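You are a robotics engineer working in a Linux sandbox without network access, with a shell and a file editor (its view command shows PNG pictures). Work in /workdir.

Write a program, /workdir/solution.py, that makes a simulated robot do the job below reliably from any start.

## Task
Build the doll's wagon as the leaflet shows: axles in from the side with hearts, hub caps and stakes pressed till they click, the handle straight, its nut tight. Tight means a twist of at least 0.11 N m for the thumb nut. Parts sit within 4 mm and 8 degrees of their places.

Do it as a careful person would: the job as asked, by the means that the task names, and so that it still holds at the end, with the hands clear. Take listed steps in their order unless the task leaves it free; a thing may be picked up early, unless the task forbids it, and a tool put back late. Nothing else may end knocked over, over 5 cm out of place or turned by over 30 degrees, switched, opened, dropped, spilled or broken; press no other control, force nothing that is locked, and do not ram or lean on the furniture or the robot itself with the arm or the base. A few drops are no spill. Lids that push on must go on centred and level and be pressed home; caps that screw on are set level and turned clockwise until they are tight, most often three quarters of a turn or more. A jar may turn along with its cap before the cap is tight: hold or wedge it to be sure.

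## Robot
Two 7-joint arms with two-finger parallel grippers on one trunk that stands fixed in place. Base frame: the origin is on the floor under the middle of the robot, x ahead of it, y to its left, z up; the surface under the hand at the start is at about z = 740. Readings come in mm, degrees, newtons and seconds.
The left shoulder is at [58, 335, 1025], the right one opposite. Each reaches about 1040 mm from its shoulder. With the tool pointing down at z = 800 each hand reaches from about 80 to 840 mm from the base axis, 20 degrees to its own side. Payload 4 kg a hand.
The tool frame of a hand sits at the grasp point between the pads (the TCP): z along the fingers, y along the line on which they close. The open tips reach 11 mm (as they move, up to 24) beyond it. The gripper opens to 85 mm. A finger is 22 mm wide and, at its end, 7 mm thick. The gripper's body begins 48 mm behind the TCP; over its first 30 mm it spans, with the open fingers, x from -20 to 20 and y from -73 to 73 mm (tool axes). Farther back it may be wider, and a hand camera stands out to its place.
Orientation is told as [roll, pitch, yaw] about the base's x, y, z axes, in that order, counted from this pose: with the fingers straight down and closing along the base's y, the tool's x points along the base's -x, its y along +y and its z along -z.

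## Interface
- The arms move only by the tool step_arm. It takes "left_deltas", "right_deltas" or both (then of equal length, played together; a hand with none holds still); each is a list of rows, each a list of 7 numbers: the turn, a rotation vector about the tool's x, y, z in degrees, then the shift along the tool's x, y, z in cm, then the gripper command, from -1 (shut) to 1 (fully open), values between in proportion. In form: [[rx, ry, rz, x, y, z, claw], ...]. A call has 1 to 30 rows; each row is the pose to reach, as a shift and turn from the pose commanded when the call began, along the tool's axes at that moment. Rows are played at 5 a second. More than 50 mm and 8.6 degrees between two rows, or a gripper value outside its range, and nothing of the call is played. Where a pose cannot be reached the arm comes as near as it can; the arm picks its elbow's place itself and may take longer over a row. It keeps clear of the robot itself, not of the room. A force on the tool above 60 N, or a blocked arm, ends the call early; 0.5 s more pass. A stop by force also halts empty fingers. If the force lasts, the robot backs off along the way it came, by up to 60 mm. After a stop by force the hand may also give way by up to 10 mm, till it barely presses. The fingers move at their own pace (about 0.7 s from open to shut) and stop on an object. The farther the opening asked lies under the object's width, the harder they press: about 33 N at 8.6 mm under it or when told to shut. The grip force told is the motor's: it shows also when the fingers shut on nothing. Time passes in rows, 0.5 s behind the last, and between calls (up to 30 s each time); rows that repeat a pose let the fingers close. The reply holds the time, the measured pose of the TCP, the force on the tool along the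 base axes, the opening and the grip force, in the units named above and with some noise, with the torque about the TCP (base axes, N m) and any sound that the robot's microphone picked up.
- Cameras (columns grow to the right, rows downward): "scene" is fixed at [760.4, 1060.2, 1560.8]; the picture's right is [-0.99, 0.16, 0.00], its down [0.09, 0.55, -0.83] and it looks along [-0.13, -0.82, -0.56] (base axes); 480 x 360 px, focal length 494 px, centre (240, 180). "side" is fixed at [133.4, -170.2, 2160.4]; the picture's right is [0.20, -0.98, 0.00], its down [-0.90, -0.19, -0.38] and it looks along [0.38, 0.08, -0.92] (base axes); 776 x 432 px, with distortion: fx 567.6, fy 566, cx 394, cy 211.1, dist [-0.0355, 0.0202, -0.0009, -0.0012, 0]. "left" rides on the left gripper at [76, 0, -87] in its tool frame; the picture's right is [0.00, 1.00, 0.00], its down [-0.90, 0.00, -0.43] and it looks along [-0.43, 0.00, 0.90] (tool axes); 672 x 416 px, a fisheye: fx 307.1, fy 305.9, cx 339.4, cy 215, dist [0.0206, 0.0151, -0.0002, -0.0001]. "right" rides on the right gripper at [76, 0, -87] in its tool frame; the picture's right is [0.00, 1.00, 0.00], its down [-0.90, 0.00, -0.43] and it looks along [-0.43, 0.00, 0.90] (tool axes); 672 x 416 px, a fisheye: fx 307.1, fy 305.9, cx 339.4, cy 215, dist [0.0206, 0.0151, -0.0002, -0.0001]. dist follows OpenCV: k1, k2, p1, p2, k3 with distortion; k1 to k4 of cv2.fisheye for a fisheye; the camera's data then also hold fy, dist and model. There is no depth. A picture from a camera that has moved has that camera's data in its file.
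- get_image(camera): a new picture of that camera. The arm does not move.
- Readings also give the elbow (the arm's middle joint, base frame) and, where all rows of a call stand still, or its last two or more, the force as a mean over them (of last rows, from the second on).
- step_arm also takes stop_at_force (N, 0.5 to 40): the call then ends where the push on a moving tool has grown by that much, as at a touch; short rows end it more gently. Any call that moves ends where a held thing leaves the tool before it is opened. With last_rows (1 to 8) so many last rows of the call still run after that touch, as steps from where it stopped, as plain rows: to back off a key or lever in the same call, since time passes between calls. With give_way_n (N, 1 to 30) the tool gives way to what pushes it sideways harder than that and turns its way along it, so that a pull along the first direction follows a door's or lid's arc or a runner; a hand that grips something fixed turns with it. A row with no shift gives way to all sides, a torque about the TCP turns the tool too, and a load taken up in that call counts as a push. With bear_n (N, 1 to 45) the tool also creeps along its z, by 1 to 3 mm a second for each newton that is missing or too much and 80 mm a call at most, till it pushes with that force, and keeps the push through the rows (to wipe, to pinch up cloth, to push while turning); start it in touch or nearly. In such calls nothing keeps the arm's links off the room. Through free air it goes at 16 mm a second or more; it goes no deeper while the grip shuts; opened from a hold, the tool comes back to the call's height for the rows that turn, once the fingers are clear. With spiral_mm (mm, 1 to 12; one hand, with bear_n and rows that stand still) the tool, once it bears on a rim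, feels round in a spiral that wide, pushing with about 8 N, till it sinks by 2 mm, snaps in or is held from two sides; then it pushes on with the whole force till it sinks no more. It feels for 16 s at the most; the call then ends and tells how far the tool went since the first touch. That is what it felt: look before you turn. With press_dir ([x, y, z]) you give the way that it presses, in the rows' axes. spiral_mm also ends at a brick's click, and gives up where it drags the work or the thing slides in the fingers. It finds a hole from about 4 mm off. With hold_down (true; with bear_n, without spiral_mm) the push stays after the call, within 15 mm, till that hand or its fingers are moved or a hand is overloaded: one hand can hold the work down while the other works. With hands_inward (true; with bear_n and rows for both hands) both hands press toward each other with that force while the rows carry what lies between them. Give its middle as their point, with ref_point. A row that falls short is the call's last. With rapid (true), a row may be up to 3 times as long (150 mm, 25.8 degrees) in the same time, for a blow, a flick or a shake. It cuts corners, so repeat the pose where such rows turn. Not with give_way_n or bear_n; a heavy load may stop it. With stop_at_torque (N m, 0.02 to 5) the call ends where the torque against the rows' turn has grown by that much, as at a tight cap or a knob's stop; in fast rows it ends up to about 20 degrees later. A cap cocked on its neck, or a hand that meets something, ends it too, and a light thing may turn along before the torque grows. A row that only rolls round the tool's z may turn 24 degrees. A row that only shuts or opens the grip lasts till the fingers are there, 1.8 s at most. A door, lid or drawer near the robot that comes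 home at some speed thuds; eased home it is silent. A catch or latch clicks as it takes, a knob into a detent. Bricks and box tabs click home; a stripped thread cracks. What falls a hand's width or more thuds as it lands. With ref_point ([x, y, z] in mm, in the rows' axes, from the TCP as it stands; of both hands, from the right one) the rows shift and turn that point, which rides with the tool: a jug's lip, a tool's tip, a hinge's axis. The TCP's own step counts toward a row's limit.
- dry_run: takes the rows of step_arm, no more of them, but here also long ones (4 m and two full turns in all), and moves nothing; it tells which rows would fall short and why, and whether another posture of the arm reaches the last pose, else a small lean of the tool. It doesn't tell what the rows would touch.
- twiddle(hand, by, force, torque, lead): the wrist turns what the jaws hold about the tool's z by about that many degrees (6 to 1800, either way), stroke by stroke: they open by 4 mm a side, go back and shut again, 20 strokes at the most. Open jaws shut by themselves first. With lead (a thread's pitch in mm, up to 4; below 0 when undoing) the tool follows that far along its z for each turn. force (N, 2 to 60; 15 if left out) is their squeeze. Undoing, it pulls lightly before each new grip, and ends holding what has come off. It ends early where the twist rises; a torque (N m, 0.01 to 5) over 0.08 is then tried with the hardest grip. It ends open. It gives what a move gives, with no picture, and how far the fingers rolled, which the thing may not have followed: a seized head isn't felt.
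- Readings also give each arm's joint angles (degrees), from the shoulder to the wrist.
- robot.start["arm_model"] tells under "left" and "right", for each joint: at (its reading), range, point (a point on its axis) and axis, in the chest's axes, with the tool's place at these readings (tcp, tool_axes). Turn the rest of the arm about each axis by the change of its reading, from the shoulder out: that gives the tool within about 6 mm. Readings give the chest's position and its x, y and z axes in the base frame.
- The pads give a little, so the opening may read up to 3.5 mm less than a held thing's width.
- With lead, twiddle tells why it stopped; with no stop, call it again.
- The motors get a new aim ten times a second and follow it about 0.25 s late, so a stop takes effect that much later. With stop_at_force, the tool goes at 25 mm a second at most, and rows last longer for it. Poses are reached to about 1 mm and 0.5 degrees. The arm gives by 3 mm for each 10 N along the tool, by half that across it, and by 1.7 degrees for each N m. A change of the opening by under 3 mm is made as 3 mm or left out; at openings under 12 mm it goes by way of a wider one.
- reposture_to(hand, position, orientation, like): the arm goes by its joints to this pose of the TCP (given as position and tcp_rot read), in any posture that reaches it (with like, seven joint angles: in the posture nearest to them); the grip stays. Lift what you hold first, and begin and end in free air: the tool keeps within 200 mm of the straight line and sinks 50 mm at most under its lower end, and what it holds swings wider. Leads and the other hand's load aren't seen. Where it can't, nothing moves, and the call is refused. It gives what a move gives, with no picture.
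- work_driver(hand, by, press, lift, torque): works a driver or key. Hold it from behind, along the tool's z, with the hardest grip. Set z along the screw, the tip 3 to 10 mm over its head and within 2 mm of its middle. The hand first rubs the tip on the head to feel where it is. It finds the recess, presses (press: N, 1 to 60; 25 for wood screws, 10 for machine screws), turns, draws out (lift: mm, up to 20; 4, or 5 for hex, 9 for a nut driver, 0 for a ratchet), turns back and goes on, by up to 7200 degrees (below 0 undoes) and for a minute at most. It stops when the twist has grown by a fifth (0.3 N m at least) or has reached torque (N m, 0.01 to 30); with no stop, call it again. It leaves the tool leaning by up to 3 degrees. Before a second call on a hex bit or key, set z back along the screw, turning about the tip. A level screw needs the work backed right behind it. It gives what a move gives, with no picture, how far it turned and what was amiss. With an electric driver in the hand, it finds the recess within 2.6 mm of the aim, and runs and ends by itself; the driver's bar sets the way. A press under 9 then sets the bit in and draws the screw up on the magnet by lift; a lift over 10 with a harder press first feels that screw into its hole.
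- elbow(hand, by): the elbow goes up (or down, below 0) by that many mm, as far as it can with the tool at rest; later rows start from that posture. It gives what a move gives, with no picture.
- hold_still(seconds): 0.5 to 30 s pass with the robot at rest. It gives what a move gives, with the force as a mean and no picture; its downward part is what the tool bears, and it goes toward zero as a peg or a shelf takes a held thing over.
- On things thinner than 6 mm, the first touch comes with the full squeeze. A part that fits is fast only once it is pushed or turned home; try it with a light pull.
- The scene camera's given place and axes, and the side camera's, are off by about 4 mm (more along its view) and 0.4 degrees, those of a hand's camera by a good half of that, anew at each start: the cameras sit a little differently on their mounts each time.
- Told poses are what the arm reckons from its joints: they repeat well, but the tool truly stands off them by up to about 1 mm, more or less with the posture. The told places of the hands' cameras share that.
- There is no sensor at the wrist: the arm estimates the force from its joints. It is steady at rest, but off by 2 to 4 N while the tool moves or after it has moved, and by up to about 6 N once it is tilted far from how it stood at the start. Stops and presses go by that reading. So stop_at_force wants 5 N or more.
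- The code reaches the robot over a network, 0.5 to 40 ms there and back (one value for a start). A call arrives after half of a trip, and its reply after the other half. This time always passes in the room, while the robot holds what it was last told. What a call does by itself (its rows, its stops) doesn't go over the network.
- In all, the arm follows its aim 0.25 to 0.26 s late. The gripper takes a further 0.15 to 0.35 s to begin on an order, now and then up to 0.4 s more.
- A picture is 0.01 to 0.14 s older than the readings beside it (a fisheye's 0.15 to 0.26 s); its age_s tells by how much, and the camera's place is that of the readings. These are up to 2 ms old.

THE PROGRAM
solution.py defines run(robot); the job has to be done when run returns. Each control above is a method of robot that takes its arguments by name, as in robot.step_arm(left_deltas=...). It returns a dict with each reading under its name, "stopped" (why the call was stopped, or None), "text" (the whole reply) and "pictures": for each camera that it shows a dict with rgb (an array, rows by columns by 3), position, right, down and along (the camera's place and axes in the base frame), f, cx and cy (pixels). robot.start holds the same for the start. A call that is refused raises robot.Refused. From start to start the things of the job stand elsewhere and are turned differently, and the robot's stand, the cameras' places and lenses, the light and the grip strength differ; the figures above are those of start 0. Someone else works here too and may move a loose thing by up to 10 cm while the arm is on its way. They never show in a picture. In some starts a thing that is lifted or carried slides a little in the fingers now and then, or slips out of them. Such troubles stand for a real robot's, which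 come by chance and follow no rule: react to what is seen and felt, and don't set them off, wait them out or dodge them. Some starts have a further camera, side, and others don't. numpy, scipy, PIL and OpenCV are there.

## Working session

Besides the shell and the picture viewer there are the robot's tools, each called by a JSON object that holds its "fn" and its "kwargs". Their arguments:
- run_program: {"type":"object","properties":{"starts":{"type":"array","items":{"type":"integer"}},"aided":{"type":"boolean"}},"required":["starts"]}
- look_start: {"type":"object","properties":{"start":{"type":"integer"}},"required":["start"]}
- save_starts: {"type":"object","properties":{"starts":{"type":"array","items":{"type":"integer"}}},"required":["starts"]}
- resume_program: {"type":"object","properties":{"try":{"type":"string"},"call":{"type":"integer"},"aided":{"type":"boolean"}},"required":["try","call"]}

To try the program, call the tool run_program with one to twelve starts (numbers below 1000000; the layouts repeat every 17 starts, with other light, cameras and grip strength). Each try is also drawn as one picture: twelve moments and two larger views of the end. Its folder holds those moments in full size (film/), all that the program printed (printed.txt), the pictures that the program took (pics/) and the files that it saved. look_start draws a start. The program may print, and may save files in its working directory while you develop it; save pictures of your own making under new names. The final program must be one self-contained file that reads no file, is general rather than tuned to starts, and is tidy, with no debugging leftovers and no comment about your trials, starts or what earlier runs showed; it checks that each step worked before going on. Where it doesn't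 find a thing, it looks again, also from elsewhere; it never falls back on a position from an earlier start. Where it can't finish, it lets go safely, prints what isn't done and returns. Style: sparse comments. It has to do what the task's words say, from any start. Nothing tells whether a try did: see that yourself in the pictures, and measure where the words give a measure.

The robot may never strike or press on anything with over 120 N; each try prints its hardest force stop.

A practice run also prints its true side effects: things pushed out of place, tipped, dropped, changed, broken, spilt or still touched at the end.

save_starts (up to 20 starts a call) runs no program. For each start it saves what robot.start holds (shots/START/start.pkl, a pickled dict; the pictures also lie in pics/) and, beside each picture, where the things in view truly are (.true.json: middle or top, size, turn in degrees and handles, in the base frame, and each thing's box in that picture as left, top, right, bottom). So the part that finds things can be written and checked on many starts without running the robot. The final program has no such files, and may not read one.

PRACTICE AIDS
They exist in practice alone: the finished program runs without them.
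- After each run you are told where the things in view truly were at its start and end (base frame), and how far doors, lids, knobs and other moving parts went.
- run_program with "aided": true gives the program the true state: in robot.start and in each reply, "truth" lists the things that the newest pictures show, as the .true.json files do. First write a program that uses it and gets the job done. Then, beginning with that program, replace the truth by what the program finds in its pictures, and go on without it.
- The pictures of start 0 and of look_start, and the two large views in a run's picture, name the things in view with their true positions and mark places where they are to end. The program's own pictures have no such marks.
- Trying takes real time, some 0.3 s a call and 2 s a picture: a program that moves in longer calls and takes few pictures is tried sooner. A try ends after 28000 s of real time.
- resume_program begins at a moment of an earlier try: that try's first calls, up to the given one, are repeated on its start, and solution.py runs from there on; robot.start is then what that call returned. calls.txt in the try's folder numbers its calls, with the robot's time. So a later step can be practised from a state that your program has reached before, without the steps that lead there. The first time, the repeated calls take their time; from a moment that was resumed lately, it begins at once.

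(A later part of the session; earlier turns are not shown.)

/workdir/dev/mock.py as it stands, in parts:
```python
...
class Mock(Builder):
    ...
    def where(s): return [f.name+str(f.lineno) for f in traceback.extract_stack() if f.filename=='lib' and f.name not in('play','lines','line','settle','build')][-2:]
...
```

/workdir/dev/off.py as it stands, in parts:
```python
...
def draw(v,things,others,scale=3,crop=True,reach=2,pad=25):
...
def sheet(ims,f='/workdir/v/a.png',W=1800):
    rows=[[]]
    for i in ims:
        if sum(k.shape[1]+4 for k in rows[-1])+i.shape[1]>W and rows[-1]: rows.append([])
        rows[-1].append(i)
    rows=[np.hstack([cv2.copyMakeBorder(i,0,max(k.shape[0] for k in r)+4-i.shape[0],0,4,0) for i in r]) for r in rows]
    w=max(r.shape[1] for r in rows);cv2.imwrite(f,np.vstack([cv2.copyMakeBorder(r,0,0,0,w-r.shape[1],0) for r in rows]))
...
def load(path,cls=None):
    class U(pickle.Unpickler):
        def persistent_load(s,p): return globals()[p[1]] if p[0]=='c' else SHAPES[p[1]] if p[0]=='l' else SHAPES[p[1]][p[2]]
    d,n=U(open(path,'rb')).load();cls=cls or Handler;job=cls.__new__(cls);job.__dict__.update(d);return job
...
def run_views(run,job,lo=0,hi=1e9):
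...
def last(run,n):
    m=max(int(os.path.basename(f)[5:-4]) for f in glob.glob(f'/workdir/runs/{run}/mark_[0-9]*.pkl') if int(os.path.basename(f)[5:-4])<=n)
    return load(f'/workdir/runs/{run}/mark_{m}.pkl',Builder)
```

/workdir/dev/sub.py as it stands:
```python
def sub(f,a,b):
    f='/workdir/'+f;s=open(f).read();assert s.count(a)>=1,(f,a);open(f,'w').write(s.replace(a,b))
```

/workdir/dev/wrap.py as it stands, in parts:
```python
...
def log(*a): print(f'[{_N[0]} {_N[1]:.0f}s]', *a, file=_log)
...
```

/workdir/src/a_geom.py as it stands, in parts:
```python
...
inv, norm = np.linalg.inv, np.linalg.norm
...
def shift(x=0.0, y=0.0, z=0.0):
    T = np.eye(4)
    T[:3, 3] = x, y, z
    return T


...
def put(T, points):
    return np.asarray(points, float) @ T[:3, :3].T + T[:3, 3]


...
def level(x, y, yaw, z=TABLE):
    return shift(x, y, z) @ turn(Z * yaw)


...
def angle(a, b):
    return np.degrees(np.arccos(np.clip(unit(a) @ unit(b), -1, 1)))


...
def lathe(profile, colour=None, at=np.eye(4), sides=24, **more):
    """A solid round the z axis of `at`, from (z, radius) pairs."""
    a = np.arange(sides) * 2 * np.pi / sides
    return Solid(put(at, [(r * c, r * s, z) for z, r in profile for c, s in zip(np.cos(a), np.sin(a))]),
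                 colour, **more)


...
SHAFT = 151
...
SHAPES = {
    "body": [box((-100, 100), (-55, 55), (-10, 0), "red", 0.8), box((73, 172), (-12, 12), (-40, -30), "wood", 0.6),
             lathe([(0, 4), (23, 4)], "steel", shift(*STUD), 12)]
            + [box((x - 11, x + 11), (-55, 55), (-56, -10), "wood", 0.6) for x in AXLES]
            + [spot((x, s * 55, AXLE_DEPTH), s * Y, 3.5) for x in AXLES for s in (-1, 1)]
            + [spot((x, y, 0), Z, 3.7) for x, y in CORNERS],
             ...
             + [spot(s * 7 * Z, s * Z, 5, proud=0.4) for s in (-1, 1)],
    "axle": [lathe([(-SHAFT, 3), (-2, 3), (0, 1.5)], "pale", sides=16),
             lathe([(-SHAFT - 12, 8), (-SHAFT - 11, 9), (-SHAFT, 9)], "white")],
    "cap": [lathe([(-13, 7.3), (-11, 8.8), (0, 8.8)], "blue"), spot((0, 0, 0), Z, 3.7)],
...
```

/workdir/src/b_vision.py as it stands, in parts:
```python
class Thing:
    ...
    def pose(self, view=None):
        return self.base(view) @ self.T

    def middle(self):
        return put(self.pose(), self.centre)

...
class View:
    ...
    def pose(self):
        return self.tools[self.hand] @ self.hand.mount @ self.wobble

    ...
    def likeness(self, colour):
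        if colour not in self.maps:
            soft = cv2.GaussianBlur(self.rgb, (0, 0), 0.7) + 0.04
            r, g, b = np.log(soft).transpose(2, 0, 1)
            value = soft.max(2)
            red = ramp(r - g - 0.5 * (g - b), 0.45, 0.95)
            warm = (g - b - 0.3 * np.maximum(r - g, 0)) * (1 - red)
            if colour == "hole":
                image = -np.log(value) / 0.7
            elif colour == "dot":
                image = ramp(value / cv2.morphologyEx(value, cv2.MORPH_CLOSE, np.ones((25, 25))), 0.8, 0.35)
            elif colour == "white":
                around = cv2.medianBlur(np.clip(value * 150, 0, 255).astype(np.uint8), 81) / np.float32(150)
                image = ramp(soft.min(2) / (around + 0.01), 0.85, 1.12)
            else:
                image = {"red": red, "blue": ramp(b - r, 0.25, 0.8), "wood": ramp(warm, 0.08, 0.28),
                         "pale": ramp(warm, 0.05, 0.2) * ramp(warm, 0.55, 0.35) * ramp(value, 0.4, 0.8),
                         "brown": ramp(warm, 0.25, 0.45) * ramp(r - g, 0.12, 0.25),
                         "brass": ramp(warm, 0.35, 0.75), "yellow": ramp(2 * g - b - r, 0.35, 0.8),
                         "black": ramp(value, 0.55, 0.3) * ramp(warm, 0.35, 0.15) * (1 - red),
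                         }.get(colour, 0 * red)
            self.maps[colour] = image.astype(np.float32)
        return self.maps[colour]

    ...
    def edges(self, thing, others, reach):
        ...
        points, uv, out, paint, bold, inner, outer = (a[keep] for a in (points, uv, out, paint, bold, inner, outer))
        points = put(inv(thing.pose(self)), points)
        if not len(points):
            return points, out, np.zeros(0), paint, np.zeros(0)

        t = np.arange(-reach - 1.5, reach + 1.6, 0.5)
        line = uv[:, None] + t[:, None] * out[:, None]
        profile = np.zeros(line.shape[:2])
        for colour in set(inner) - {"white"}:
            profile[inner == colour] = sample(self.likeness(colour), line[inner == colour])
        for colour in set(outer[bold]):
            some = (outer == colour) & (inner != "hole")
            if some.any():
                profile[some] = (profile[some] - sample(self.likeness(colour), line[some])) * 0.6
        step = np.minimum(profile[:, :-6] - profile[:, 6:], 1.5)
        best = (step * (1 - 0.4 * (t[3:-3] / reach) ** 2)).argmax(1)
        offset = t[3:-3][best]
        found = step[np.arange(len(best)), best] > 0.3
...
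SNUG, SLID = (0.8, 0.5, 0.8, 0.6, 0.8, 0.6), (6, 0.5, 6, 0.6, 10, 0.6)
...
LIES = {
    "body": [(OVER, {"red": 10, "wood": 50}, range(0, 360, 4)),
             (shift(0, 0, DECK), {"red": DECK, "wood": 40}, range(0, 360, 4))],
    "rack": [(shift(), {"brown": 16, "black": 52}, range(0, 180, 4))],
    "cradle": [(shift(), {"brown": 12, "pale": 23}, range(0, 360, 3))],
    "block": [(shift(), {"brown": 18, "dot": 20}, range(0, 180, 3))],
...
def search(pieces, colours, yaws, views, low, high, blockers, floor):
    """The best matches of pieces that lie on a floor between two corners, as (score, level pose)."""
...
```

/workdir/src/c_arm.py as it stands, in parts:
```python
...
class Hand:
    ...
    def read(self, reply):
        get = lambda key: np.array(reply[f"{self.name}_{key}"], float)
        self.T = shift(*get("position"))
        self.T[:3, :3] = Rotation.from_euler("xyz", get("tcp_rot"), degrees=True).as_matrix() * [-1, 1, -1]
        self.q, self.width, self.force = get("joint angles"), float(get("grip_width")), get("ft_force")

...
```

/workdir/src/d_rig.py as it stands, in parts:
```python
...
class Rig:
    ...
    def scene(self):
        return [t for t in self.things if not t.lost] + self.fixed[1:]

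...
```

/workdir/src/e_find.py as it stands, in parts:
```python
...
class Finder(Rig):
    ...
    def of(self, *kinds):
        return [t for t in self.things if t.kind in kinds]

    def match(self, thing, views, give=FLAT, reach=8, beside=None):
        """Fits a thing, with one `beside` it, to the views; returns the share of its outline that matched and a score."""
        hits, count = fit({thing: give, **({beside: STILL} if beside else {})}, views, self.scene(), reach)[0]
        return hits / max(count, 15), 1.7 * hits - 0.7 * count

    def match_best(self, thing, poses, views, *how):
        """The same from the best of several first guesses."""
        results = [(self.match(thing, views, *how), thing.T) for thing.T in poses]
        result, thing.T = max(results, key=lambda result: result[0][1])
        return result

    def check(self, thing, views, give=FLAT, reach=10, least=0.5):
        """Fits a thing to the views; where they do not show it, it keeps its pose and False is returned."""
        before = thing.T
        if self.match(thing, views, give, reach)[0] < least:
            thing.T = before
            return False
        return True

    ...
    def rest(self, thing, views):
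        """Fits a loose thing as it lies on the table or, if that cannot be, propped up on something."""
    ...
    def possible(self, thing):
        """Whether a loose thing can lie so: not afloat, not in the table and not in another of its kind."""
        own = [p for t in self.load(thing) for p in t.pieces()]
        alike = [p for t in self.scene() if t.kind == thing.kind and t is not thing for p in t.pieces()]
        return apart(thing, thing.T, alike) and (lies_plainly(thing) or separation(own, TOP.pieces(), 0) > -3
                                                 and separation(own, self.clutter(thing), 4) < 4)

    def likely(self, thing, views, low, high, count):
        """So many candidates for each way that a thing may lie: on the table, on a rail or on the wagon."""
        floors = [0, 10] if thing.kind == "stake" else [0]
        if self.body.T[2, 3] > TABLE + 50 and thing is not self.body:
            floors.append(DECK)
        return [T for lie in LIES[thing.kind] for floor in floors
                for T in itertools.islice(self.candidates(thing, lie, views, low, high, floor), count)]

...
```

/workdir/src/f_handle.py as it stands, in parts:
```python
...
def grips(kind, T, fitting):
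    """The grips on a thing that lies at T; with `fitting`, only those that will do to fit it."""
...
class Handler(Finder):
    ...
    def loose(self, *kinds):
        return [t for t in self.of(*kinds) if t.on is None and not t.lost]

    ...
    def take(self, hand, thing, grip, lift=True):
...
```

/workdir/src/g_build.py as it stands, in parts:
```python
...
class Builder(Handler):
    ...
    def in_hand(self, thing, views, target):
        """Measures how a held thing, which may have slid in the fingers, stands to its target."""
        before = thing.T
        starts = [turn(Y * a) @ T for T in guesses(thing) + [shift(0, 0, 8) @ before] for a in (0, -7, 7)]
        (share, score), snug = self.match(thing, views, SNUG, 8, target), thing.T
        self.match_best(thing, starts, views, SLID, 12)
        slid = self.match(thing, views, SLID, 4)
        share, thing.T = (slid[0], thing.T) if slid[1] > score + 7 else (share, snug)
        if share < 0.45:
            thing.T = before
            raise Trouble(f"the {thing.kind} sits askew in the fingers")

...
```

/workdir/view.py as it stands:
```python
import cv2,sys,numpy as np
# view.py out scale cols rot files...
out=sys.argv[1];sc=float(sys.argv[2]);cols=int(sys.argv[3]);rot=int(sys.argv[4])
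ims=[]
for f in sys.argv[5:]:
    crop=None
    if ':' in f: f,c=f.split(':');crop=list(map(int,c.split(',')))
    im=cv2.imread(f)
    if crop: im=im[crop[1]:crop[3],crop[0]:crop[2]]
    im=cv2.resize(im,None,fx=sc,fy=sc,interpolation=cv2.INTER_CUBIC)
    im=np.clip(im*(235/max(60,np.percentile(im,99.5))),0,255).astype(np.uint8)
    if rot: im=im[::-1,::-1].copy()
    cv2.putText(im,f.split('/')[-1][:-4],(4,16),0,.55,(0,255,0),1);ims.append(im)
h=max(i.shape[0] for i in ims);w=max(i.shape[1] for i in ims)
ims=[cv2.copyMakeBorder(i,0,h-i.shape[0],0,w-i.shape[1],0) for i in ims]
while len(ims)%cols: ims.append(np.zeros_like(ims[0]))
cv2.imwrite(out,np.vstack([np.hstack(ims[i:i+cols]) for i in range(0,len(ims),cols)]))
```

View /workdir/v/a.png

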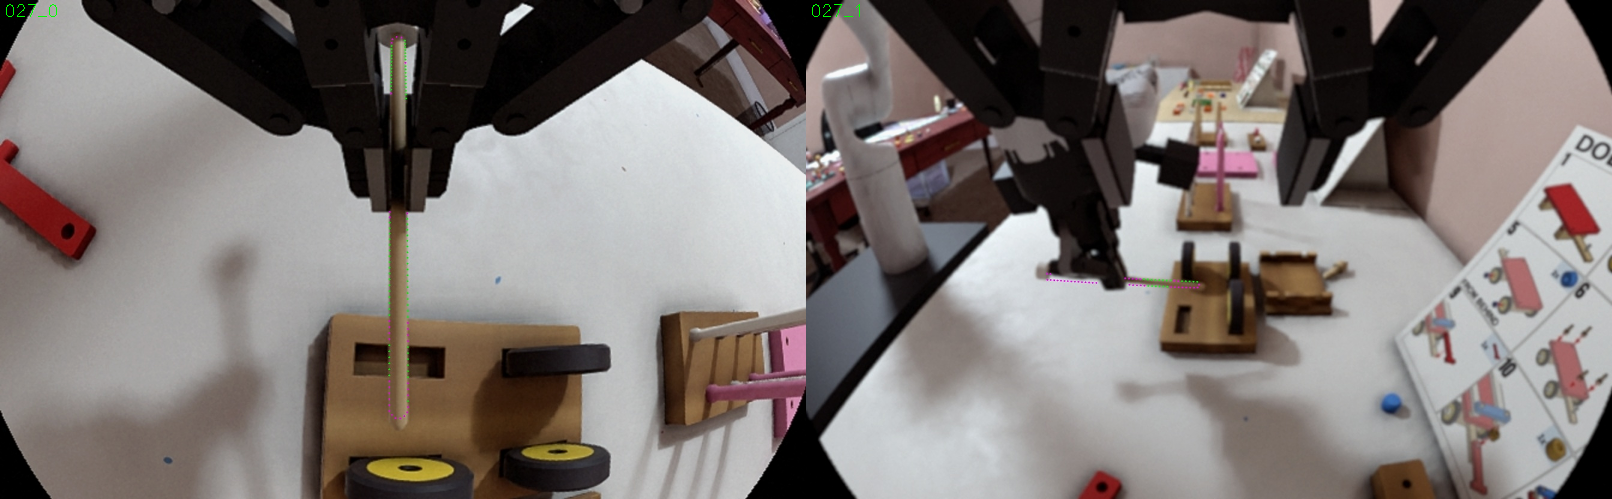

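```bash
cd /workdir && python3 view.py v/a.png 0.6 2 0 runs/044_start4/fits/032_0.jpg runs/044_start4/fits/032_1.jpg runs/044_start7/fits/024_0.jpg runs/044_start7/fits/024_1.jpg; grep -H 'in_hand axle' runs/04[34]*/log.txt | sed 's/runs.//;s/.log.txt//;s/  */ /g' | cut -c1-170
```

```text
043_start1:[152 273s] fit#17 in_hand axle 2 q=0.90 origin [-0.1 0.2 0.2] [ 0. -0. 0.1] target [-0. 0.1 0. ] was true-[-1 0 0] now true-[-1 -1 0] tilt98
043_start1:[172 313s] fit#19 in_hand axle 2 q=0.91 origin [-0.1 -0. 0.1] [ 0. 0. -0.] target [-0.3 -0.1 -0. ] was true-[0 0 1] now true-[0 0 1] tilt90
043_start1:[239 436s] fit#27 in_hand axle 2 q=0.87 origin [-0.1 0.4 0. ] [-0. 0.2 0.1] target [0. 0. 0.] was true-[ 0 0 -1] now true-[ 0 0 -1] tilt98
043_start1:[260 476s] fit#29 in_hand axle 2 q=0.95 origin [-0.1 -0. 0.3] [-0. -0.1 -0.1] target [-0.2 -0.1 0. ] was true-[0 0 0] now true-[ 0 -1 0] tilt90
043_start13:[139 280s] fit#19 in_hand axle 2 q=0.84 origin [0.2 0.1 0.4] [ 0. -0.1 -0. ] target [ 0.1 -0.1 -0. ] was true-[-1 0 0] now true-[0 0 0] tilt98
043_start13:[153 310s] fit#21 in_hand axle 2 q=0.83 origin [0. 0.3 0.6] [-0. -0.2 0. ] target [0.1 0.2 0. ] was true-[-1 -2 1] now true-[ 0 -1 1] tilt90
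043_start13:[210 423s] fit#29 in_hand axle 2 q=0.78 origin [-0.1 0.1 0.7] [-0. -0.2 0. ] target [ 0. -0. -0.] was true-[ 0 -1 0] now true-[ 0 -1 1] tilt98
043_start13:[225 455s] fit#31 in_hand axle 2 q=0.72 origin [0.1 0.4 0.7] [-0. -0.3 0.1] target [-0.1 0.4 0. ] was true-[-1 -2 1] now true-[ 0 -1 1] tilt90
043_start2:[125 249s] fit#17 in_hand axle 2 q=0.81 origin [-0.1 0.1 -0.3] [-0. 0.2 -0. ] target [-0. 0. -0.] was true-[0 0 0] now true-[0 0 0] tilt98
043_start2:[141 288s] fit#19 in_hand axle 2 q=0.88 origin [ 0.1 0. -3.3] [ 0. 1.2 -0. ] target [-0.1 0.4 -0. ] was true-[ 0 -1 0] now true-[ 0 0 -1] tilt89
043_start2:[206 424s] fit#27 in_hand axle 2 q=0.73 origin [ 0.2 -0.1 -0.2] [ 0. 0.1 -0.1] target [ 0. -0. 0.] was true-[1 0 0] now true-[1 0 0] tilt98
043_start2:[221 458s] fit#29 in_hand axle 2 q=0.84 origin [ 0.1 -0. 0.4] [-0. -0.1 0. ] target [-0.6 0.5 0. ] was true-[ 0 -1 0] now true-[ 0 -1 0] tilt90
043_start3:[157 297s] fit#19 in_hand axle 2 q=0.90 origin [-0.5 0.3 0.2] [-0. 0.3 0.2] target [-0.1 -0. -0. ] was true-[0 0 1] now true-[0 1 1] tilt98
043_start3:[179 347s] fit#21 in_hand axle 2 q=0.92 origin [-0.3 -0.2 0.6] [ 0. -0.3 -0.1] target [-0. -0.1 0. ] was true-[1 1 1] now true-[1 1 1] tilt90
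043_start4:[143 284s] fit#19 in_hand axle 2 q=0.82 origin [-0.3 0.2 0. ] [-0. -0.1 0.1] target [-0.1 -0. -0. ] was true-[1 1 0] now true-[1 0 0] tilt98
043_start4:[159 322s] fit#21 in_hand axle 2 q=0.91 origin [-0.3 -0.1 0.2] [ 0. -0.1 -0.1] target [-0.1 -0.2 0. ] was true-[0 1 0] now true-[0 1 0] tilt90
043_start4:[214 428s] fit#29 in_hand axle 2 q=0.75 origin [0. 0.5 0.2] [-0.1 -0.1 0.3] target [ 0. -0. -0.] was true-[0 0 0] now true-[0 0 0] tilt98
043_start4:[230 466s] fit#31 in_hand axle 2 q=0.69 origin [-0.6 -0.6 0.9] [ 0.1 -0.7 -0.4] target [-0.2 -0.1 0. ] was true-[ 0 1 -1] now true-[ 0 0 -1] tilt96
043_start6:[101 214s] fit#15 in_hand axle 2 q=0.89 origin [0.1 0.4 0.3] [ 0. -0. 0.1] target [-0.1 0. -0. ] was true-[0 0 0] now true-[0 1 0] tilt98
043_start6:[116 246s] fit#17 in_hand axle 2 q=0.83 origin [-0.1 0.1 0.6] [-0. -0.3 0. ] target [-0.3 -0.1 0. ] was true-[-1 0 0] now true-[-1 0 0] tilt90
043_start6:[175 365s] fit#25 in_hand axle 2 q=0.90 origin [-0.1 0.5 0.3] [-0. 0.1 0.2] target [-0. 0.1 0. ] was true-[0 0 0] now true-[1 0 0] tilt98
043_start6:[191 399s] fit#27 in_hand axle 2 q=0.78 origin [-0.1 -0. 0.6] [-0. -0.2 -0. ] target [-0.4 0.4 0. ] was true-[ 0 -1 0] now true-[ 0 -1 0] tilt90
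043_start7:[156 306s] fit#22 in_hand axle 2 q=0.84 origin [-0.1 0.1 -0.6] [0. 0.2 0.1] target [-0.1 -0.2 -0. ] was true-[0 0 0] now true-[0 0 0] tilt98
043_start7:[170 336s] fit#24 in_hand axle 2 q=0.74 origin [-0.4 -0.1 1.1] [ 0. -0.5 -0. ] target [-0.4 0.1 0. ] was true-[ 0 0 -1] now true-[ 0 -1 -1] tilt93
043_start8:[120 241s] fit#17 in_hand axle 2 q=0.77 origin [-0.8 0.3 0.4] [-0. -0.2 0.2] target [-0.1 -0.1 0. ] was true-[1 1 0] now true-[1 1 0] tilt98
043_start8:[134 272s] fit#19 in_hand axle 2 q=0.86 origin [-0.5 -0.4 0.2] [ 0. -0.1 -0.1] target [-0.3 -0.2 0. ] was true-[1 2 0] now true-[0 1 1] tilt90
043_start8:[189 379s] fit#27 in_hand axle 2 q=0.65 origin [-0.2 0.5 -0.3] [-0. 0. 0.2] target [-0. -0.2 0. ] was true-[0 1 1] now true-[0 1 0] tilt98
043_start8:[203 410s] fit#29 in_hand axle 2 q=0.89 origin [-0.4 -0.3 0.7] [ 0. -0.4 -0.1] target [-0.3 -0.1 0. ] was true-[1 1 0] now true-[1 1 0] tilt90
044_start10:[130 304s] fit#17 in_hand axle 2 snug q=0.89/0.89 gain 1 snug [ 0. 0.1 -0.3] slid [ 0.1 0.2 -0.2] 0.4 was true-[ 1 -1 0] now true-[ 1 -1 0] tilt98
044_start10:[148 350s] fit#19 in_hand axle 2 snug q=0.92/0.92 gain -1 snug [ 0.2 -0. 0.3] slid [ 0.1 -0.1 0.9] -0.4 was true-[ 1 -2 0] now true-[ 1 -1 0] tilt90
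044_start10:[210 492s] fit#27 in_hand axle 2 snug q=0.63/0.63 gain 1 snug [0.1 0.1 0.2] slid [3.8 0.1 1.7] 0.1 was true-[ 0 -1 0] now true-[0 0 0] tilt98
044_start10:[227 534s] fit#29 in_hand axle 2 snug q=0.80/0.81 gain 3 snug [ 0. -0.1 0.7] slid [-0.1 -0.1 1.1] 1.0 was true-[ 1 -1 0] now true-[ 1 -1 1] tilt90
044_start2:[126 280s] fit#17 in_hand axle 2 snug q=0.86/0.85 gain -2 snug [-0.2 0.1 -0.3] slid [-0.3 0.2 -0.5] 0.4 was true-[ 0 0 -1] now true-[0 0 0] tilt98
044_start2:[142 323s] fit#19 in_hand axle 2 snug q=0.88/0.90 gain 1 snug [ 0. -0. 0.] slid [-0.1 0. -0.5] -0.6 was true-[ 1 -1 0] now true-[ 1 -1 0] tilt91
044_start2:[207 472s] fit#27 in_hand axle 2 SLID q=0.56/0.59 gain 8 snug [ 0.1 0.2 -0.3] slid [-5. 0.2 -4.1] 4.5 was true-[-1 0 -1] now true-[ 5 -1 2] tilt98
044_start4:[165 354s] fit#22 in_hand axle 2 SLID q=0.88/0.93 gain 12 snug [0.1 0.5 0.2] slid [0.1 0.3 0.2] 0.0 was true-[1 1 0] now true-[1 0 0] tilt98
044_start4:[183 400s] fit#24 in_hand axle 2 snug q=0.89/0.90 gain 2 snug [-0.3 -0.2 0. ] slid [-0.3 -0.1 -0.5] 1.3 was true-[1 0 0] now true-[1 0 0] tilt89
044_start4:[239 520s] fit#32 in_hand axle 2 SLID q=0.67/0.76 gain 18 snug [-0. 0.2 -0.1] slid [-4.7 0.2 3. ] -0.1 was true-[1 1 0] now true-[-3 -2 3] tilt98
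044_start4:[255 561s] fit#34 in_hand axle 2 snug q=0.91/0.92 gain 3 snug [ 0. 0.1 -0.2] slid [ 2.3 0.2 -2.7] 1.6 was true-[ 1 -4 4] now true-[ 1 -4 4] tilt90
044_start7:[164 377s] fit#22 in_hand axle 2 snug q=0.90/0.91 gain -0 snug [-0.3 0.1 -0.7] slid [-0.4 0.2 -0.6] 0.3 was true-[0 0 0] now true-[0 0 0] tilt98
044_start7:[178 410s] fit#24 in_hand axle 2 SLID q=0.79/0.86 gain 10 snug [-0.2 0. 0.6] slid [-0. 0.3 2.5] -0.1 was true-[0 0 0] now true-[1 0 2] tilt90
044_start7:[260 575s] fit#39 in_hand axle 2 SLID q=0.83/0.89 gain 15 snug [ 0.2 0.3 -0.1] slid [-0.1 0.1 0.3] 1.0 was true-[ 0 -1 0] now true-[ 1 -1 1] tilt98
```

View /workdir/v/a.png

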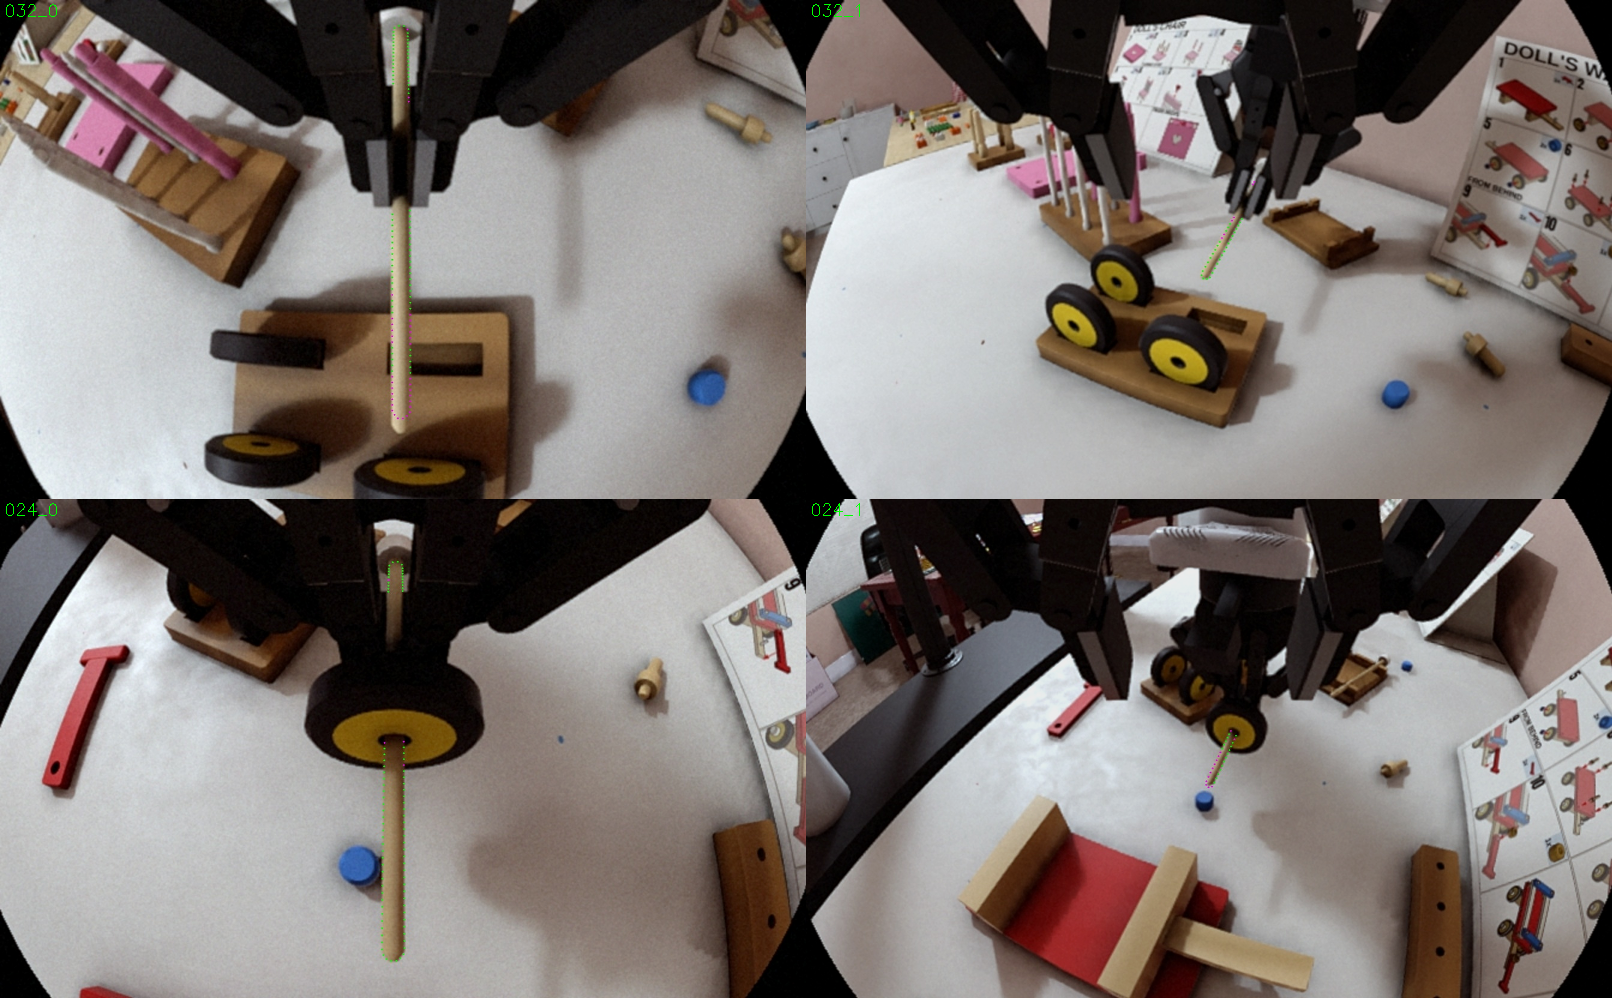

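```bash
cd /workdir && cat > /tmp/c.py <<'EOF'
exec(open('/workdir/dev/off.py').read())
ims=[]
for run,n in (('044_start2',207),('044_start4',239),('044_start10',210),('043_start8',189)):
    job=last(run,n);V=run_views(run,job,n-12,n)[-2:]
    v=next(v for v in V if v.hand.name=='left')
    soft=cv2.GaussianBlur(v.rgb,(0,0),0.7)+0.04;r,g,b=np.log(soft).transpose(2,0,1)
    c=(slice(40,200),slice(305,375))
    row=[v.rgb[c][...,::-1]*190]+[np.dstack([m[c]*255]*3) for m in (v.likeness('pale'),v.likeness('brown'),(g-b),(r-g)*2,(r-b)/1.4)]
    ims.append(cv2.resize(np.clip(np.hstack(row),0,255).astype(np.uint8),None,fx=2,fy=2,interpolation=cv2.INTER_NEAREST))
    print(run,(g-b)[100,322:356:2],(r-g)[100,322:356:2],soft.max(2)[100,322:356:2],sep='\n')
sheet(ims)
EOF
python3 /tmp/c.py
```

```text
044_start2
[0.28 0.27 0.27 0.28 0.29 0.24 0.24 0.27 0.29 0.32 0.35 0.34 0.32 0.31 0.32 0.33 0.34]
[0.23 0.23 0.23 0.23 0.23 0.17 0.14 0.16 0.16 0.19 0.25 0.26 0.27 0.24 0.26 0.26 0.26]
[0.64 0.66 0.7  0.69 0.69 0.85 0.94 0.89 0.83 0.76 0.68 0.66 0.67 0.7  0.7  0.72 0.72]
044_start4
[0.38 0.35 0.36 0.34 0.37 0.37 0.29 0.25 0.21 0.18 0.17 0.18 0.29 0.34 0.3  0.34 0.28]
[0.29 0.29 0.28 0.28 0.26 0.25 0.19 0.12 0.1  0.08 0.08 0.09 0.17 0.25 0.25 0.24 0.25]
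[0.71 0.71 0.69 0.7  0.69 0.68 0.81 0.94 1.04 1.14 1.2  1.15 0.83 0.73 0.75 0.73 0.77]
044_start10
[0.45 0.42 0.38 0.29 0.29 0.31 0.33 0.38 0.47 0.49 0.42 0.4  0.4  0.4  0.4  0.42 0.39]
[0.3  0.3  0.28 0.18 0.14 0.14 0.17 0.22 0.29 0.34 0.31 0.31 0.3  0.29 0.27 0.27 0.26]
[0.72 0.71 0.74 0.91 0.98 0.96 0.87 0.79 0.69 0.65 0.68 0.7  0.7  0.71 0.72 0.72 0.75]
043_start8
[0.21 0.32 0.11 0.15 0.31 0.3  0.26 0.25 0.21 0.18 0.16 0.16 0.17 0.17 0.22 0.29 0.23]
[0.65 0.59 0.71 0.75 0.83 0.31 0.2  0.14 0.11 0.08 0.06 0.05 0.06 0.09 0.48 0.64 0.64]
[0.11 0.12 0.14 0.12 0.14 0.44 0.81 0.97 1.08 1.16 1.24 1.28 1.25 0.7  0.15 0.12 0.12]
```

View /workdir/v/a.png

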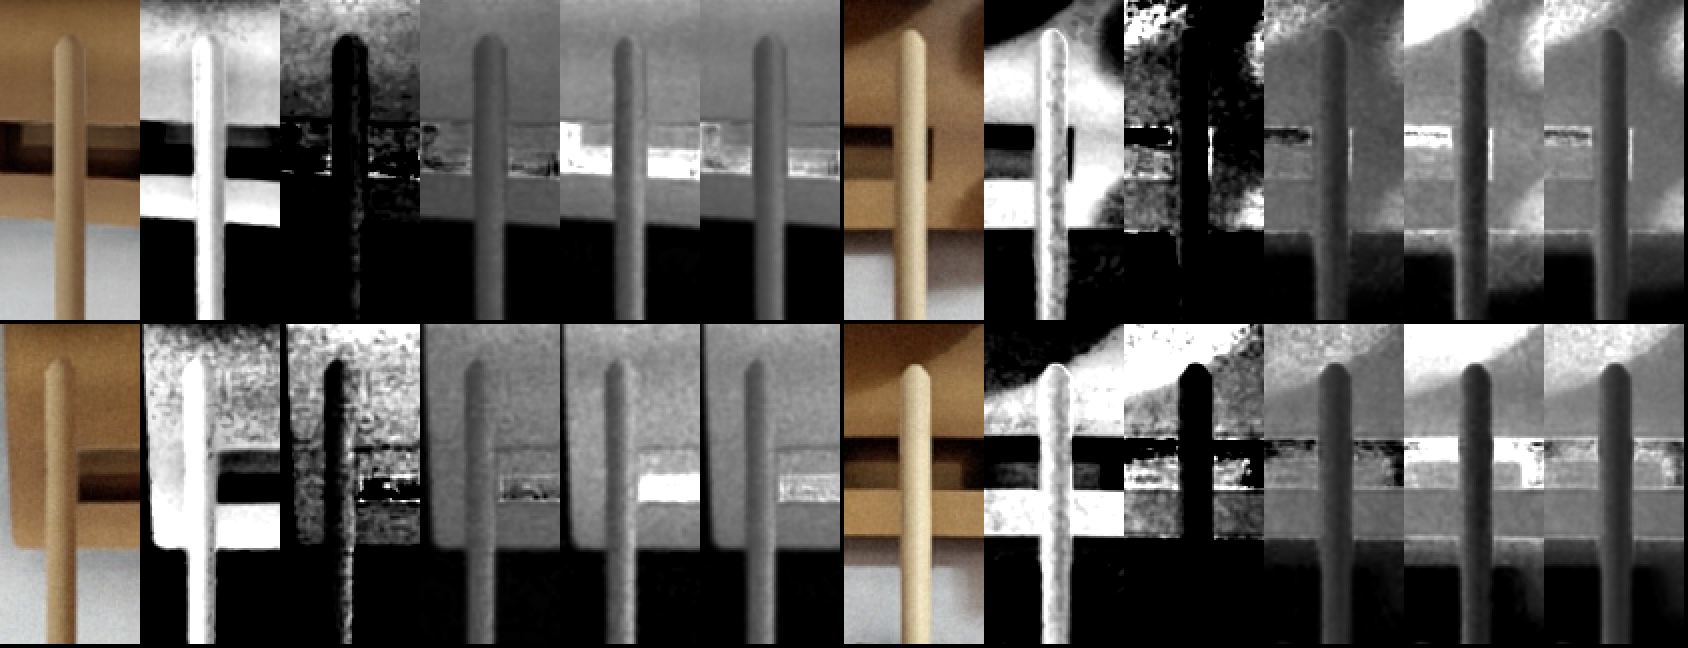

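```bash
cd /workdir && cat > /tmp/e.py <<'EOF'
exec(open('dev/sub.py').read())
sub('src/b_vision.py','''            elif colour == "dot":''','''            elif colour == "light":
                image = b / 0.5
            elif colour == "dot":''')
sub('src/b_vision.py','''        for colour in set(inner) - {"white"}:
''','''        inner = np.where(np.isin(inner, ("pale", "wood")) & (outer == "brown"), "light", inner)
        for colour in set(inner) - {"white"}:
''')
sub('src/g_build.py','''        (share, score), snug = self.match(thing, views, SNUG, 8, target), thing.T
        self.match_best(thing, starts, views, SLID, 12)
        slid = self.match(thing, views, SLID, 4)
        share, thing.T = (slid[0], thing.T) if slid[1] > score + 7 else (share, snug)
        if share < 0.45:
''','''        snug = self.match(thing, views, SNUG, 8)[1]
        self.match_best(thing, starts, views, SLID, 12)
        if self.match(thing, views, SLID, 4)[1] - snug < 5 + 1.5 * norm((thing.T - before)[:3, 3]):
            thing.T = before
        if self.match(thing, views, SNUG, 8, target)[0] < 0.45:
''')
sub('src/a_geom.py','''    "axle": [lathe([(-SHAFT, 3), (-2, 3), (0, 1.5)], "pale", sides=16),
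             lathe([(-SHAFT - 12, 8), (-SHAFT - 11, 9), (-SHAFT, 9)], "white")],''','''    "axle": [lathe([(-SHAFT, 3), (-3, 3)], "pale", sides=16), lathe([(-3, 3), (-2, 3), (0, 1.5)], "pale", sides=16),
             lathe([(-SHAFT - 12, 8), (-SHAFT - 11, 9), (-SHAFT, 9)], "white")],''')
EOF
python3 /tmp/e.py; cat > dev/t_axle.py <<'EOF'
exec(open('/workdir/dev/off.py').read())
import re
R=sorted(glob.glob('/workdir/runs/04[34]*/log.txt'))[int(sys.argv[1])::2]
for f in R:
    run=f.split('/')[-2];k=0
    for l in open(f):
        if '> take left axle' in l: take=l;k=0
        if 'in_hand axle' not in l: continue
        k+=1;n=int(l[1:].split()[0]);job=last(run,n);V=run_views(run,job,n-25,n)[-2:]
        nums=lambda s:np.array(re.findall(r'-?\d+\.?\d*',s),float)
        mid=nums(take.split('axle')[1].split(']')[0]);slant,*at=nums(take.split('slant')[1].split(']')[0])
        axle=min(job.of('axle'),key=lambda t:norm(t.middle()-mid))
        g=min(grips('axle',level(0,0,0)@LIES['axle'][1][0],True),key=lambda g:norm(g.T[:3,3]-at)+abs(angle(g.T[:3,2],Z)-slant))
        axle.on,axle.T=job.left,inv(g.held);axle.solids=SHAPES['axle']
        ws=job.loose('wheel');w=min(ws,key=lambda t:norm(t.middle()-put(axle.pose(),(0,0,25))))
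        if k==1:
            target=w;any(job.check(w,V,(give,give,.1,2,2,5),2*give) for give in (5,12))
        else:
            w.on=axle;job.match_best(w,[shift(0,0,z) for z in range(int(at[2]+10),0,4)],V,(2,2,5,8,8,0),10);target=job.body
            if norm(job.body.T[:3,3]-job.places['axles'][:3,3])>15: job.body.T=job.places['axles'];job.match(job.body,V)
        B=axle.pose();S=[];m=job.match
        def mm(*a): r=m(*a);S.append((r,axle.pose()));return r
        job.match=mm
        try: job.in_hand(axle,V,target)
        except Trouble: print('ASKEW')
        P=axle.pose()
        print(run[4:],n,k,'q %.2f gain %3.0f'%(S[-1][0][0],S[-2][0][1]-S[0][0][1]),'slid',(S[-2][1]-B)[:3,3].round(1),'->',(P-B)[:3,3].round(1),'tilt %.1f'%angle(P[:3,2],Z),l.split()[-1],re.search('was true-(.*?])',l)[1])
EOF
(python3 dev/t_axle.py 0 > /tmp/0.txt & python3 dev/t_axle.py 1 >/tmp/1.txt; wait; cat /tmp/0.txt /tmp/1.txt) 2>&1 | sed 's/  */ /g'
```

```text
start1 152 1 q 0.93 gain 0 slid [-0.1 0.8 -1.7] -> [-0. 0.3 -0.2] tilt 97.9 tilt98 [-1 0 0]
start1 172 2 q 0.95 gain 8 slid [-0.2 -0.2 -0.1] -> [-0.3 -0.2 -0.1] tilt 88.8 tilt90 [0 0 1]
start1 239 1 q 0.88 gain 3 slid [-0.1 -0.4 -0.1] -> [-0. -0.4 0.2] tilt 97.6 tilt98 [ 0 0 -1]
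start1 260 2 q 0.93 gain 7 slid [-0.4 0.1 0. ] -> [-0.4 0.2 -0.2] tilt 88.9 tilt90 [0 0 0]
start2 125 1 q 0.80 gain 3 slid [ 0.1 -0.1 -0.1] -> [ 0.1 -0.1 0.1] tilt 97.7 tilt98 [0 0 0]
start2 141 2 q 0.88 gain 4 slid [-0. 0.1 3. ] -> [ 0.2 -0.1 2.2] tilt 89.2 tilt89 [ 0 -1 0]
start2 206 1 q 0.84 gain 0 slid [ 0.4 -0.3 1.1] -> [ 0.3 -0.1 0.4] tilt 97.6 tilt98 [1 0 0]
start2 221 2 q 0.83 gain 0 slid [ 0.1 -0.2 0.2] -> [ 0.2 -0.4 0. ] tilt 89.8 tilt90 [ 0 -1 0]
start4 143 1 q 0.81 gain 1 slid [0.1 0. 0.7] -> [0.1 0.2 0.4] tilt 98.0 tilt98 [1 1 0]
start4 159 2 q 0.90 gain 6 slid [-0.1 0.5 0.9] -> [-0.1 0.3 0.2] tilt 89.9 tilt90 [0 1 0]
start4 214 1 q 0.85 gain 1 slid [-0. 0.5 -0.6] -> [-0.1 0.4 -0.5] tilt 98.0 tilt98 [0 0 0]
start4 230 2 q 0.88 gain 29 slid [ 0.1 0.9 -10.4] -> [ 0.1 1. -10.8] tilt 95.3 tilt96 [ 0 1 -1]
start7 156 1 q 0.84 gain 1 slid [-0.2 -0.1 0.4] -> [-0.1 0. 0.5] tilt 97.8 tilt98 [0 0 0]
start7 170 2 q 0.77 gain 8 slid [-0.2 0.5 -5.3] -> [-0. 0.5 -1.2] tilt 90.9 tilt93 [ 0 0 -1]
start10 130 1 q 0.90 gain 1 slid [ 0.2 -0.2 0.2] -> [ 0.1 -0.1 0.3] tilt 97.8 tilt98 [ 1 -1 0]
start10 148 2 q 0.93 gain -1 slid [-0.1 -0.3 -0.3] -> [-0. -0.2 -0.1] tilt 90.3 tilt90 [ 1 -2 0]
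start10 210 1 q 0.73 gain 1 slid [ 0.9 0.3 -1.1] -> [ 0.4 0. -0.1] tilt 98.0 tilt98 [ 0 -1 0]
start10 227 2 q 0.80 gain -2 slid [ 0.1 -1. -1.4] -> [ 0.2 -0.7 -0.8] tilt 90.4 tilt90 [ 1 -1 0]
start2 126 1 q 0.85 gain 5 slid [-0.5 -0.2 -0. ] -> [-0.3 -0.2 0.1] tilt 97.5 tilt98 [ 0 0 -1]
start2 142 2 q 0.89 gain 3 slid [-0. 0.2 -0.5] -> [-0. 0. 0.] tilt 90.6 tilt91 [ 1 -1 0]
start2 207 1 q 0.73 gain 10 slid [-1.1 -0.8 2.3] -> [-0.9 -0.7 2.4] tilt 94.5 tilt98 [-1 0 -1]
start4 165 1 q 0.88 gain 4 slid [-0.5 0.2 -0.4] -> [-0.4 0.3 0. ] tilt 97.9 tilt98 [1 1 0]
start4 183 2 q 0.84 gain 1 slid [-0.2 -0.1 0.3] -> [-0.1 -0. -0.1] tilt 89.8 tilt89 [1 0 0]
start4 239 1 q 0.73 gain 3 slid [ 1.5 1.7 -2.8] -> [-0.2 0.3 -0.5] tilt 98.1 tilt98 [1 1 0]
start4 255 2 q 0.88 gain 4 slid [-0.3 1.3 -1.8] -> [-0.1 -0. -0.6] tilt 89.5 tilt90 [ 1 -4 4]
start13 139 1 q 0.85 gain -3 slid [-0.9 -0.3 -1.3] -> [-0.6 -0.3 -0.3] tilt 98.1 tilt98 [-1 0 0]
start13 153 2 q 0.84 gain -3 slid [-0.3 -0.9 -0.8] -> [-0.4 -0.6 -0.8] tilt 90.2 tilt90 [-1 -2 1]
start13 210 1 q 0.81 gain 2 slid [ 0.2 0.4 -2.3] -> [ 0. 0.1 -1.1] tilt 97.8 tilt98 [ 0 -1 0]
start13 225 2 q 0.76 gain 6 slid [-0.5 -0.1 -2.1] -> [-0.5 -0.4 -1.5] tilt 90.0 tilt90 [-1 -2 1]
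start3 157 1 q 0.87 gain 1 slid [ 1.2 -0.1 -1.1] -> [ 0.8 0. -0.5] tilt 97.9 tilt98 [0 0 1]
start3 179 2 q 0.94 gain 10 slid [-0.1 1.6 0.1] -> [-0.1 1.5 -0.1] tilt 89.1 tilt90 [1 1 1]
start6 101 1 q 0.89 gain 3 slid [-0.2 -0.9 -1.4] -> [-0.2 -0.7 -1. ] tilt 98.0 tilt98 [0 0 0]
start6 116 2 q 0.81 gain -0 slid [-0.5 0.2 -1.9] -> [-0.4 0.1 -1.3] tilt 90.3 tilt90 [-1 0 0]
start6 175 1 q 0.89 gain 4 slid [-0.5 -0.7 -0.6] -> [-0.3 -0.6 -0.3] tilt 97.6 tilt98 [0 0 0]
start6 191 2 q 0.77 gain -3 slid [-0.5 0.4 -0.8] -> [-0.3 0.2 -1.1] tilt 90.5 tilt90 [ 0 -1 0]
start8 120 1 q 0.77 gain 4 slid [ 1.2 0.7 -0.6] -> [ 0.8 0.6 -0.8] tilt 98.0 tilt98 [1 1 0]
start8 134 2 q 0.87 gain 4 slid [ 0.1 1.4 -0.2] -> [ 0.1 0.7 -0.7] tilt 90.0 tilt90 [1 2 0]
start8 189 1 q 0.76 gain 3 slid [-0. 0.4 1.6] -> [-0. 0.6 0.4] tilt 97.8 tilt98 [0 1 1]
start8 203 2 q 0.88 gain -1 slid [-0.1 0.4 0.8] -> [-0. 0.4 -0.6] tilt 90.5 tilt90 [1 1 0]
start7 164 1 q 0.92 gain 0 slid [-0.2 0.2 1. ] -> [-0.1 0.2 0.9] tilt 97.4 tilt98 [0 0 0]
start7 178 2 q 0.84 gain -2 slid [-0.2 0.6 0.6] -> [-0.2 0.4 0. ] tilt 90.2 tilt90 [0 0 0]
start7 260 1 q 0.82 gain 11 slid [-0.1 -0.7 0.1] -> [-0.2 -1. 0.4] tilt 96.7 tilt98 [ 0 -1 0]
```

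```bash
cd /workdir && cat > /tmp/e.py <<'EOF'
exec(open('dev/sub.py').read())
sub('src/g_build.py','''        if self.match(thing, views, SLID, 4)[1] - snug < 5 + 1.5 * norm((thing.T - before)[:3, 3]):
''','''        gain = self.match(thing, views, SLID, 4)[1] - snug
        if gain < (4 if len(self.load(thing)) > 1 else 8 + 1.5 * norm((thing.T - before)[:3, 3])):
''')
EOF
python3 /tmp/e.py; ./lg 044_start2 'fit#.*(wheel|recog)|TROUBLE|> ' 170 | sed -n '/^\[2[0-9][0-9] /,/^\[3[0-2][0-9] /p' | head -40 | cut -c1-150; cat > /tmp/c.py <<'EOF'
exec(open('/workdir/dev/off.py').read())
run='044_start2';job=last(run,200);V=run_views(run,job,224,260)[:2];print([v.n for v in V])
w=min(job.of('wheel'),key=lambda t:norm(t.middle()-(618,221,774)));w.lost=True;old=w.T;ims=[]
for a in job.of('axle'):
    if a.on is None: a.lost=True
for T in [old]+job.likely(w,V,w.middle()[:2]-170,w.middle()[:2]+170,3):
    w.T=T;m=w.middle();r0=job.match(w,V);w.T=T;r=job.rest(w,V);print(m,T[:3,2],np.round(r0,2),w.middle(),w.T[:3,2],np.round(r,2),w.propped,job.possible(w))
    ims+=[draw(v,[w],job.scene(),2) for v in V]
sheet(ims[:8])
EOF
python3 /tmp/c.py
```

```text
[207 472s] fit#26 <genexpr> wheel on - q=0.80 ok moved [-0.2 12.3 0. ] [-0.6 -0.2 -3.4] true-[0 1 0] tilt90
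[223 508s] TROUBLE the wheel is not on the axle ['<module>:74', 'run:2089', 'full:2144', 'build:1967', 'fit_axle:1674']
[223 508s] > tidy_up
[223 508s] > set_down left axle [428.2 34.2 814.6]
[235 536s] > locate wheel [618. 220.5 774. ]
[244 558s] fit#30 recognise rack FAIL moved [0. 0. 0.] at [590.9 259.1 748. ] 
[244 558s] fit#31 doubt wheel q=0.79 ok moved [ 0. -0.6 -0. ] [-0. -0. 0.] true-[ 0 -1 0] tilt90
[244 558s] fit#32 doubt wheel q=0.90 ok moved [0.1 0.4 0. ] [-0. 0. 0.] true-[0 1 0] tilt90
[244 558s] fit#34 recognise wheel FAIL moved [0. 0. 0.] at [618. 220.5 774. ] true-[8 0 0] tilt107
[273 607s] fit#35 recognise wheel FAIL moved [0. 0. 0.] at [618. 220.5 774. ] true-[8 0 0] tilt107
[282 631s] fit#36 recognise wheel FAIL moved [0. 0. 0.] at [618. 220.5 774. ] true-[8 0 0] tilt107
[312 686s] fit#37 recognise wheel ok moved [ 9.1 0.1 -0. ] at [627. 220.7 774. ] true-[-1 0 0] tilt107
[235, 241]
[618.17 207.68 774.  ] [ 1.    0.08 -0.  ] [ 0.28 -9.7 ] [621.48 210.61 774.  ] [ 0.99  0.14 -0.  ] [ 0.28 -9.7 ] False True
[640.17 277.68 774.  ] [1. 0. 0.] [ 0.58 10.8 ] [637.85 282.42 774.  ] [1.   0.07 0.  ] [ 0.58 10.8 ] False True
[634.17 221.68 774.  ] [-0.98  0.17  0.  ] [0.42 0.5 ] [634.3 222.3 774. ] [-0.97  0.24  0.  ] [0.42 0.5 ] False True
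[568.17 209.68 774.  ] [1. 0. 0.] [0.52 8.6 ] [571.35 210.76 774.  ] [ 1.    0.04 -0.  ] [0.52 8.6 ] False True
```

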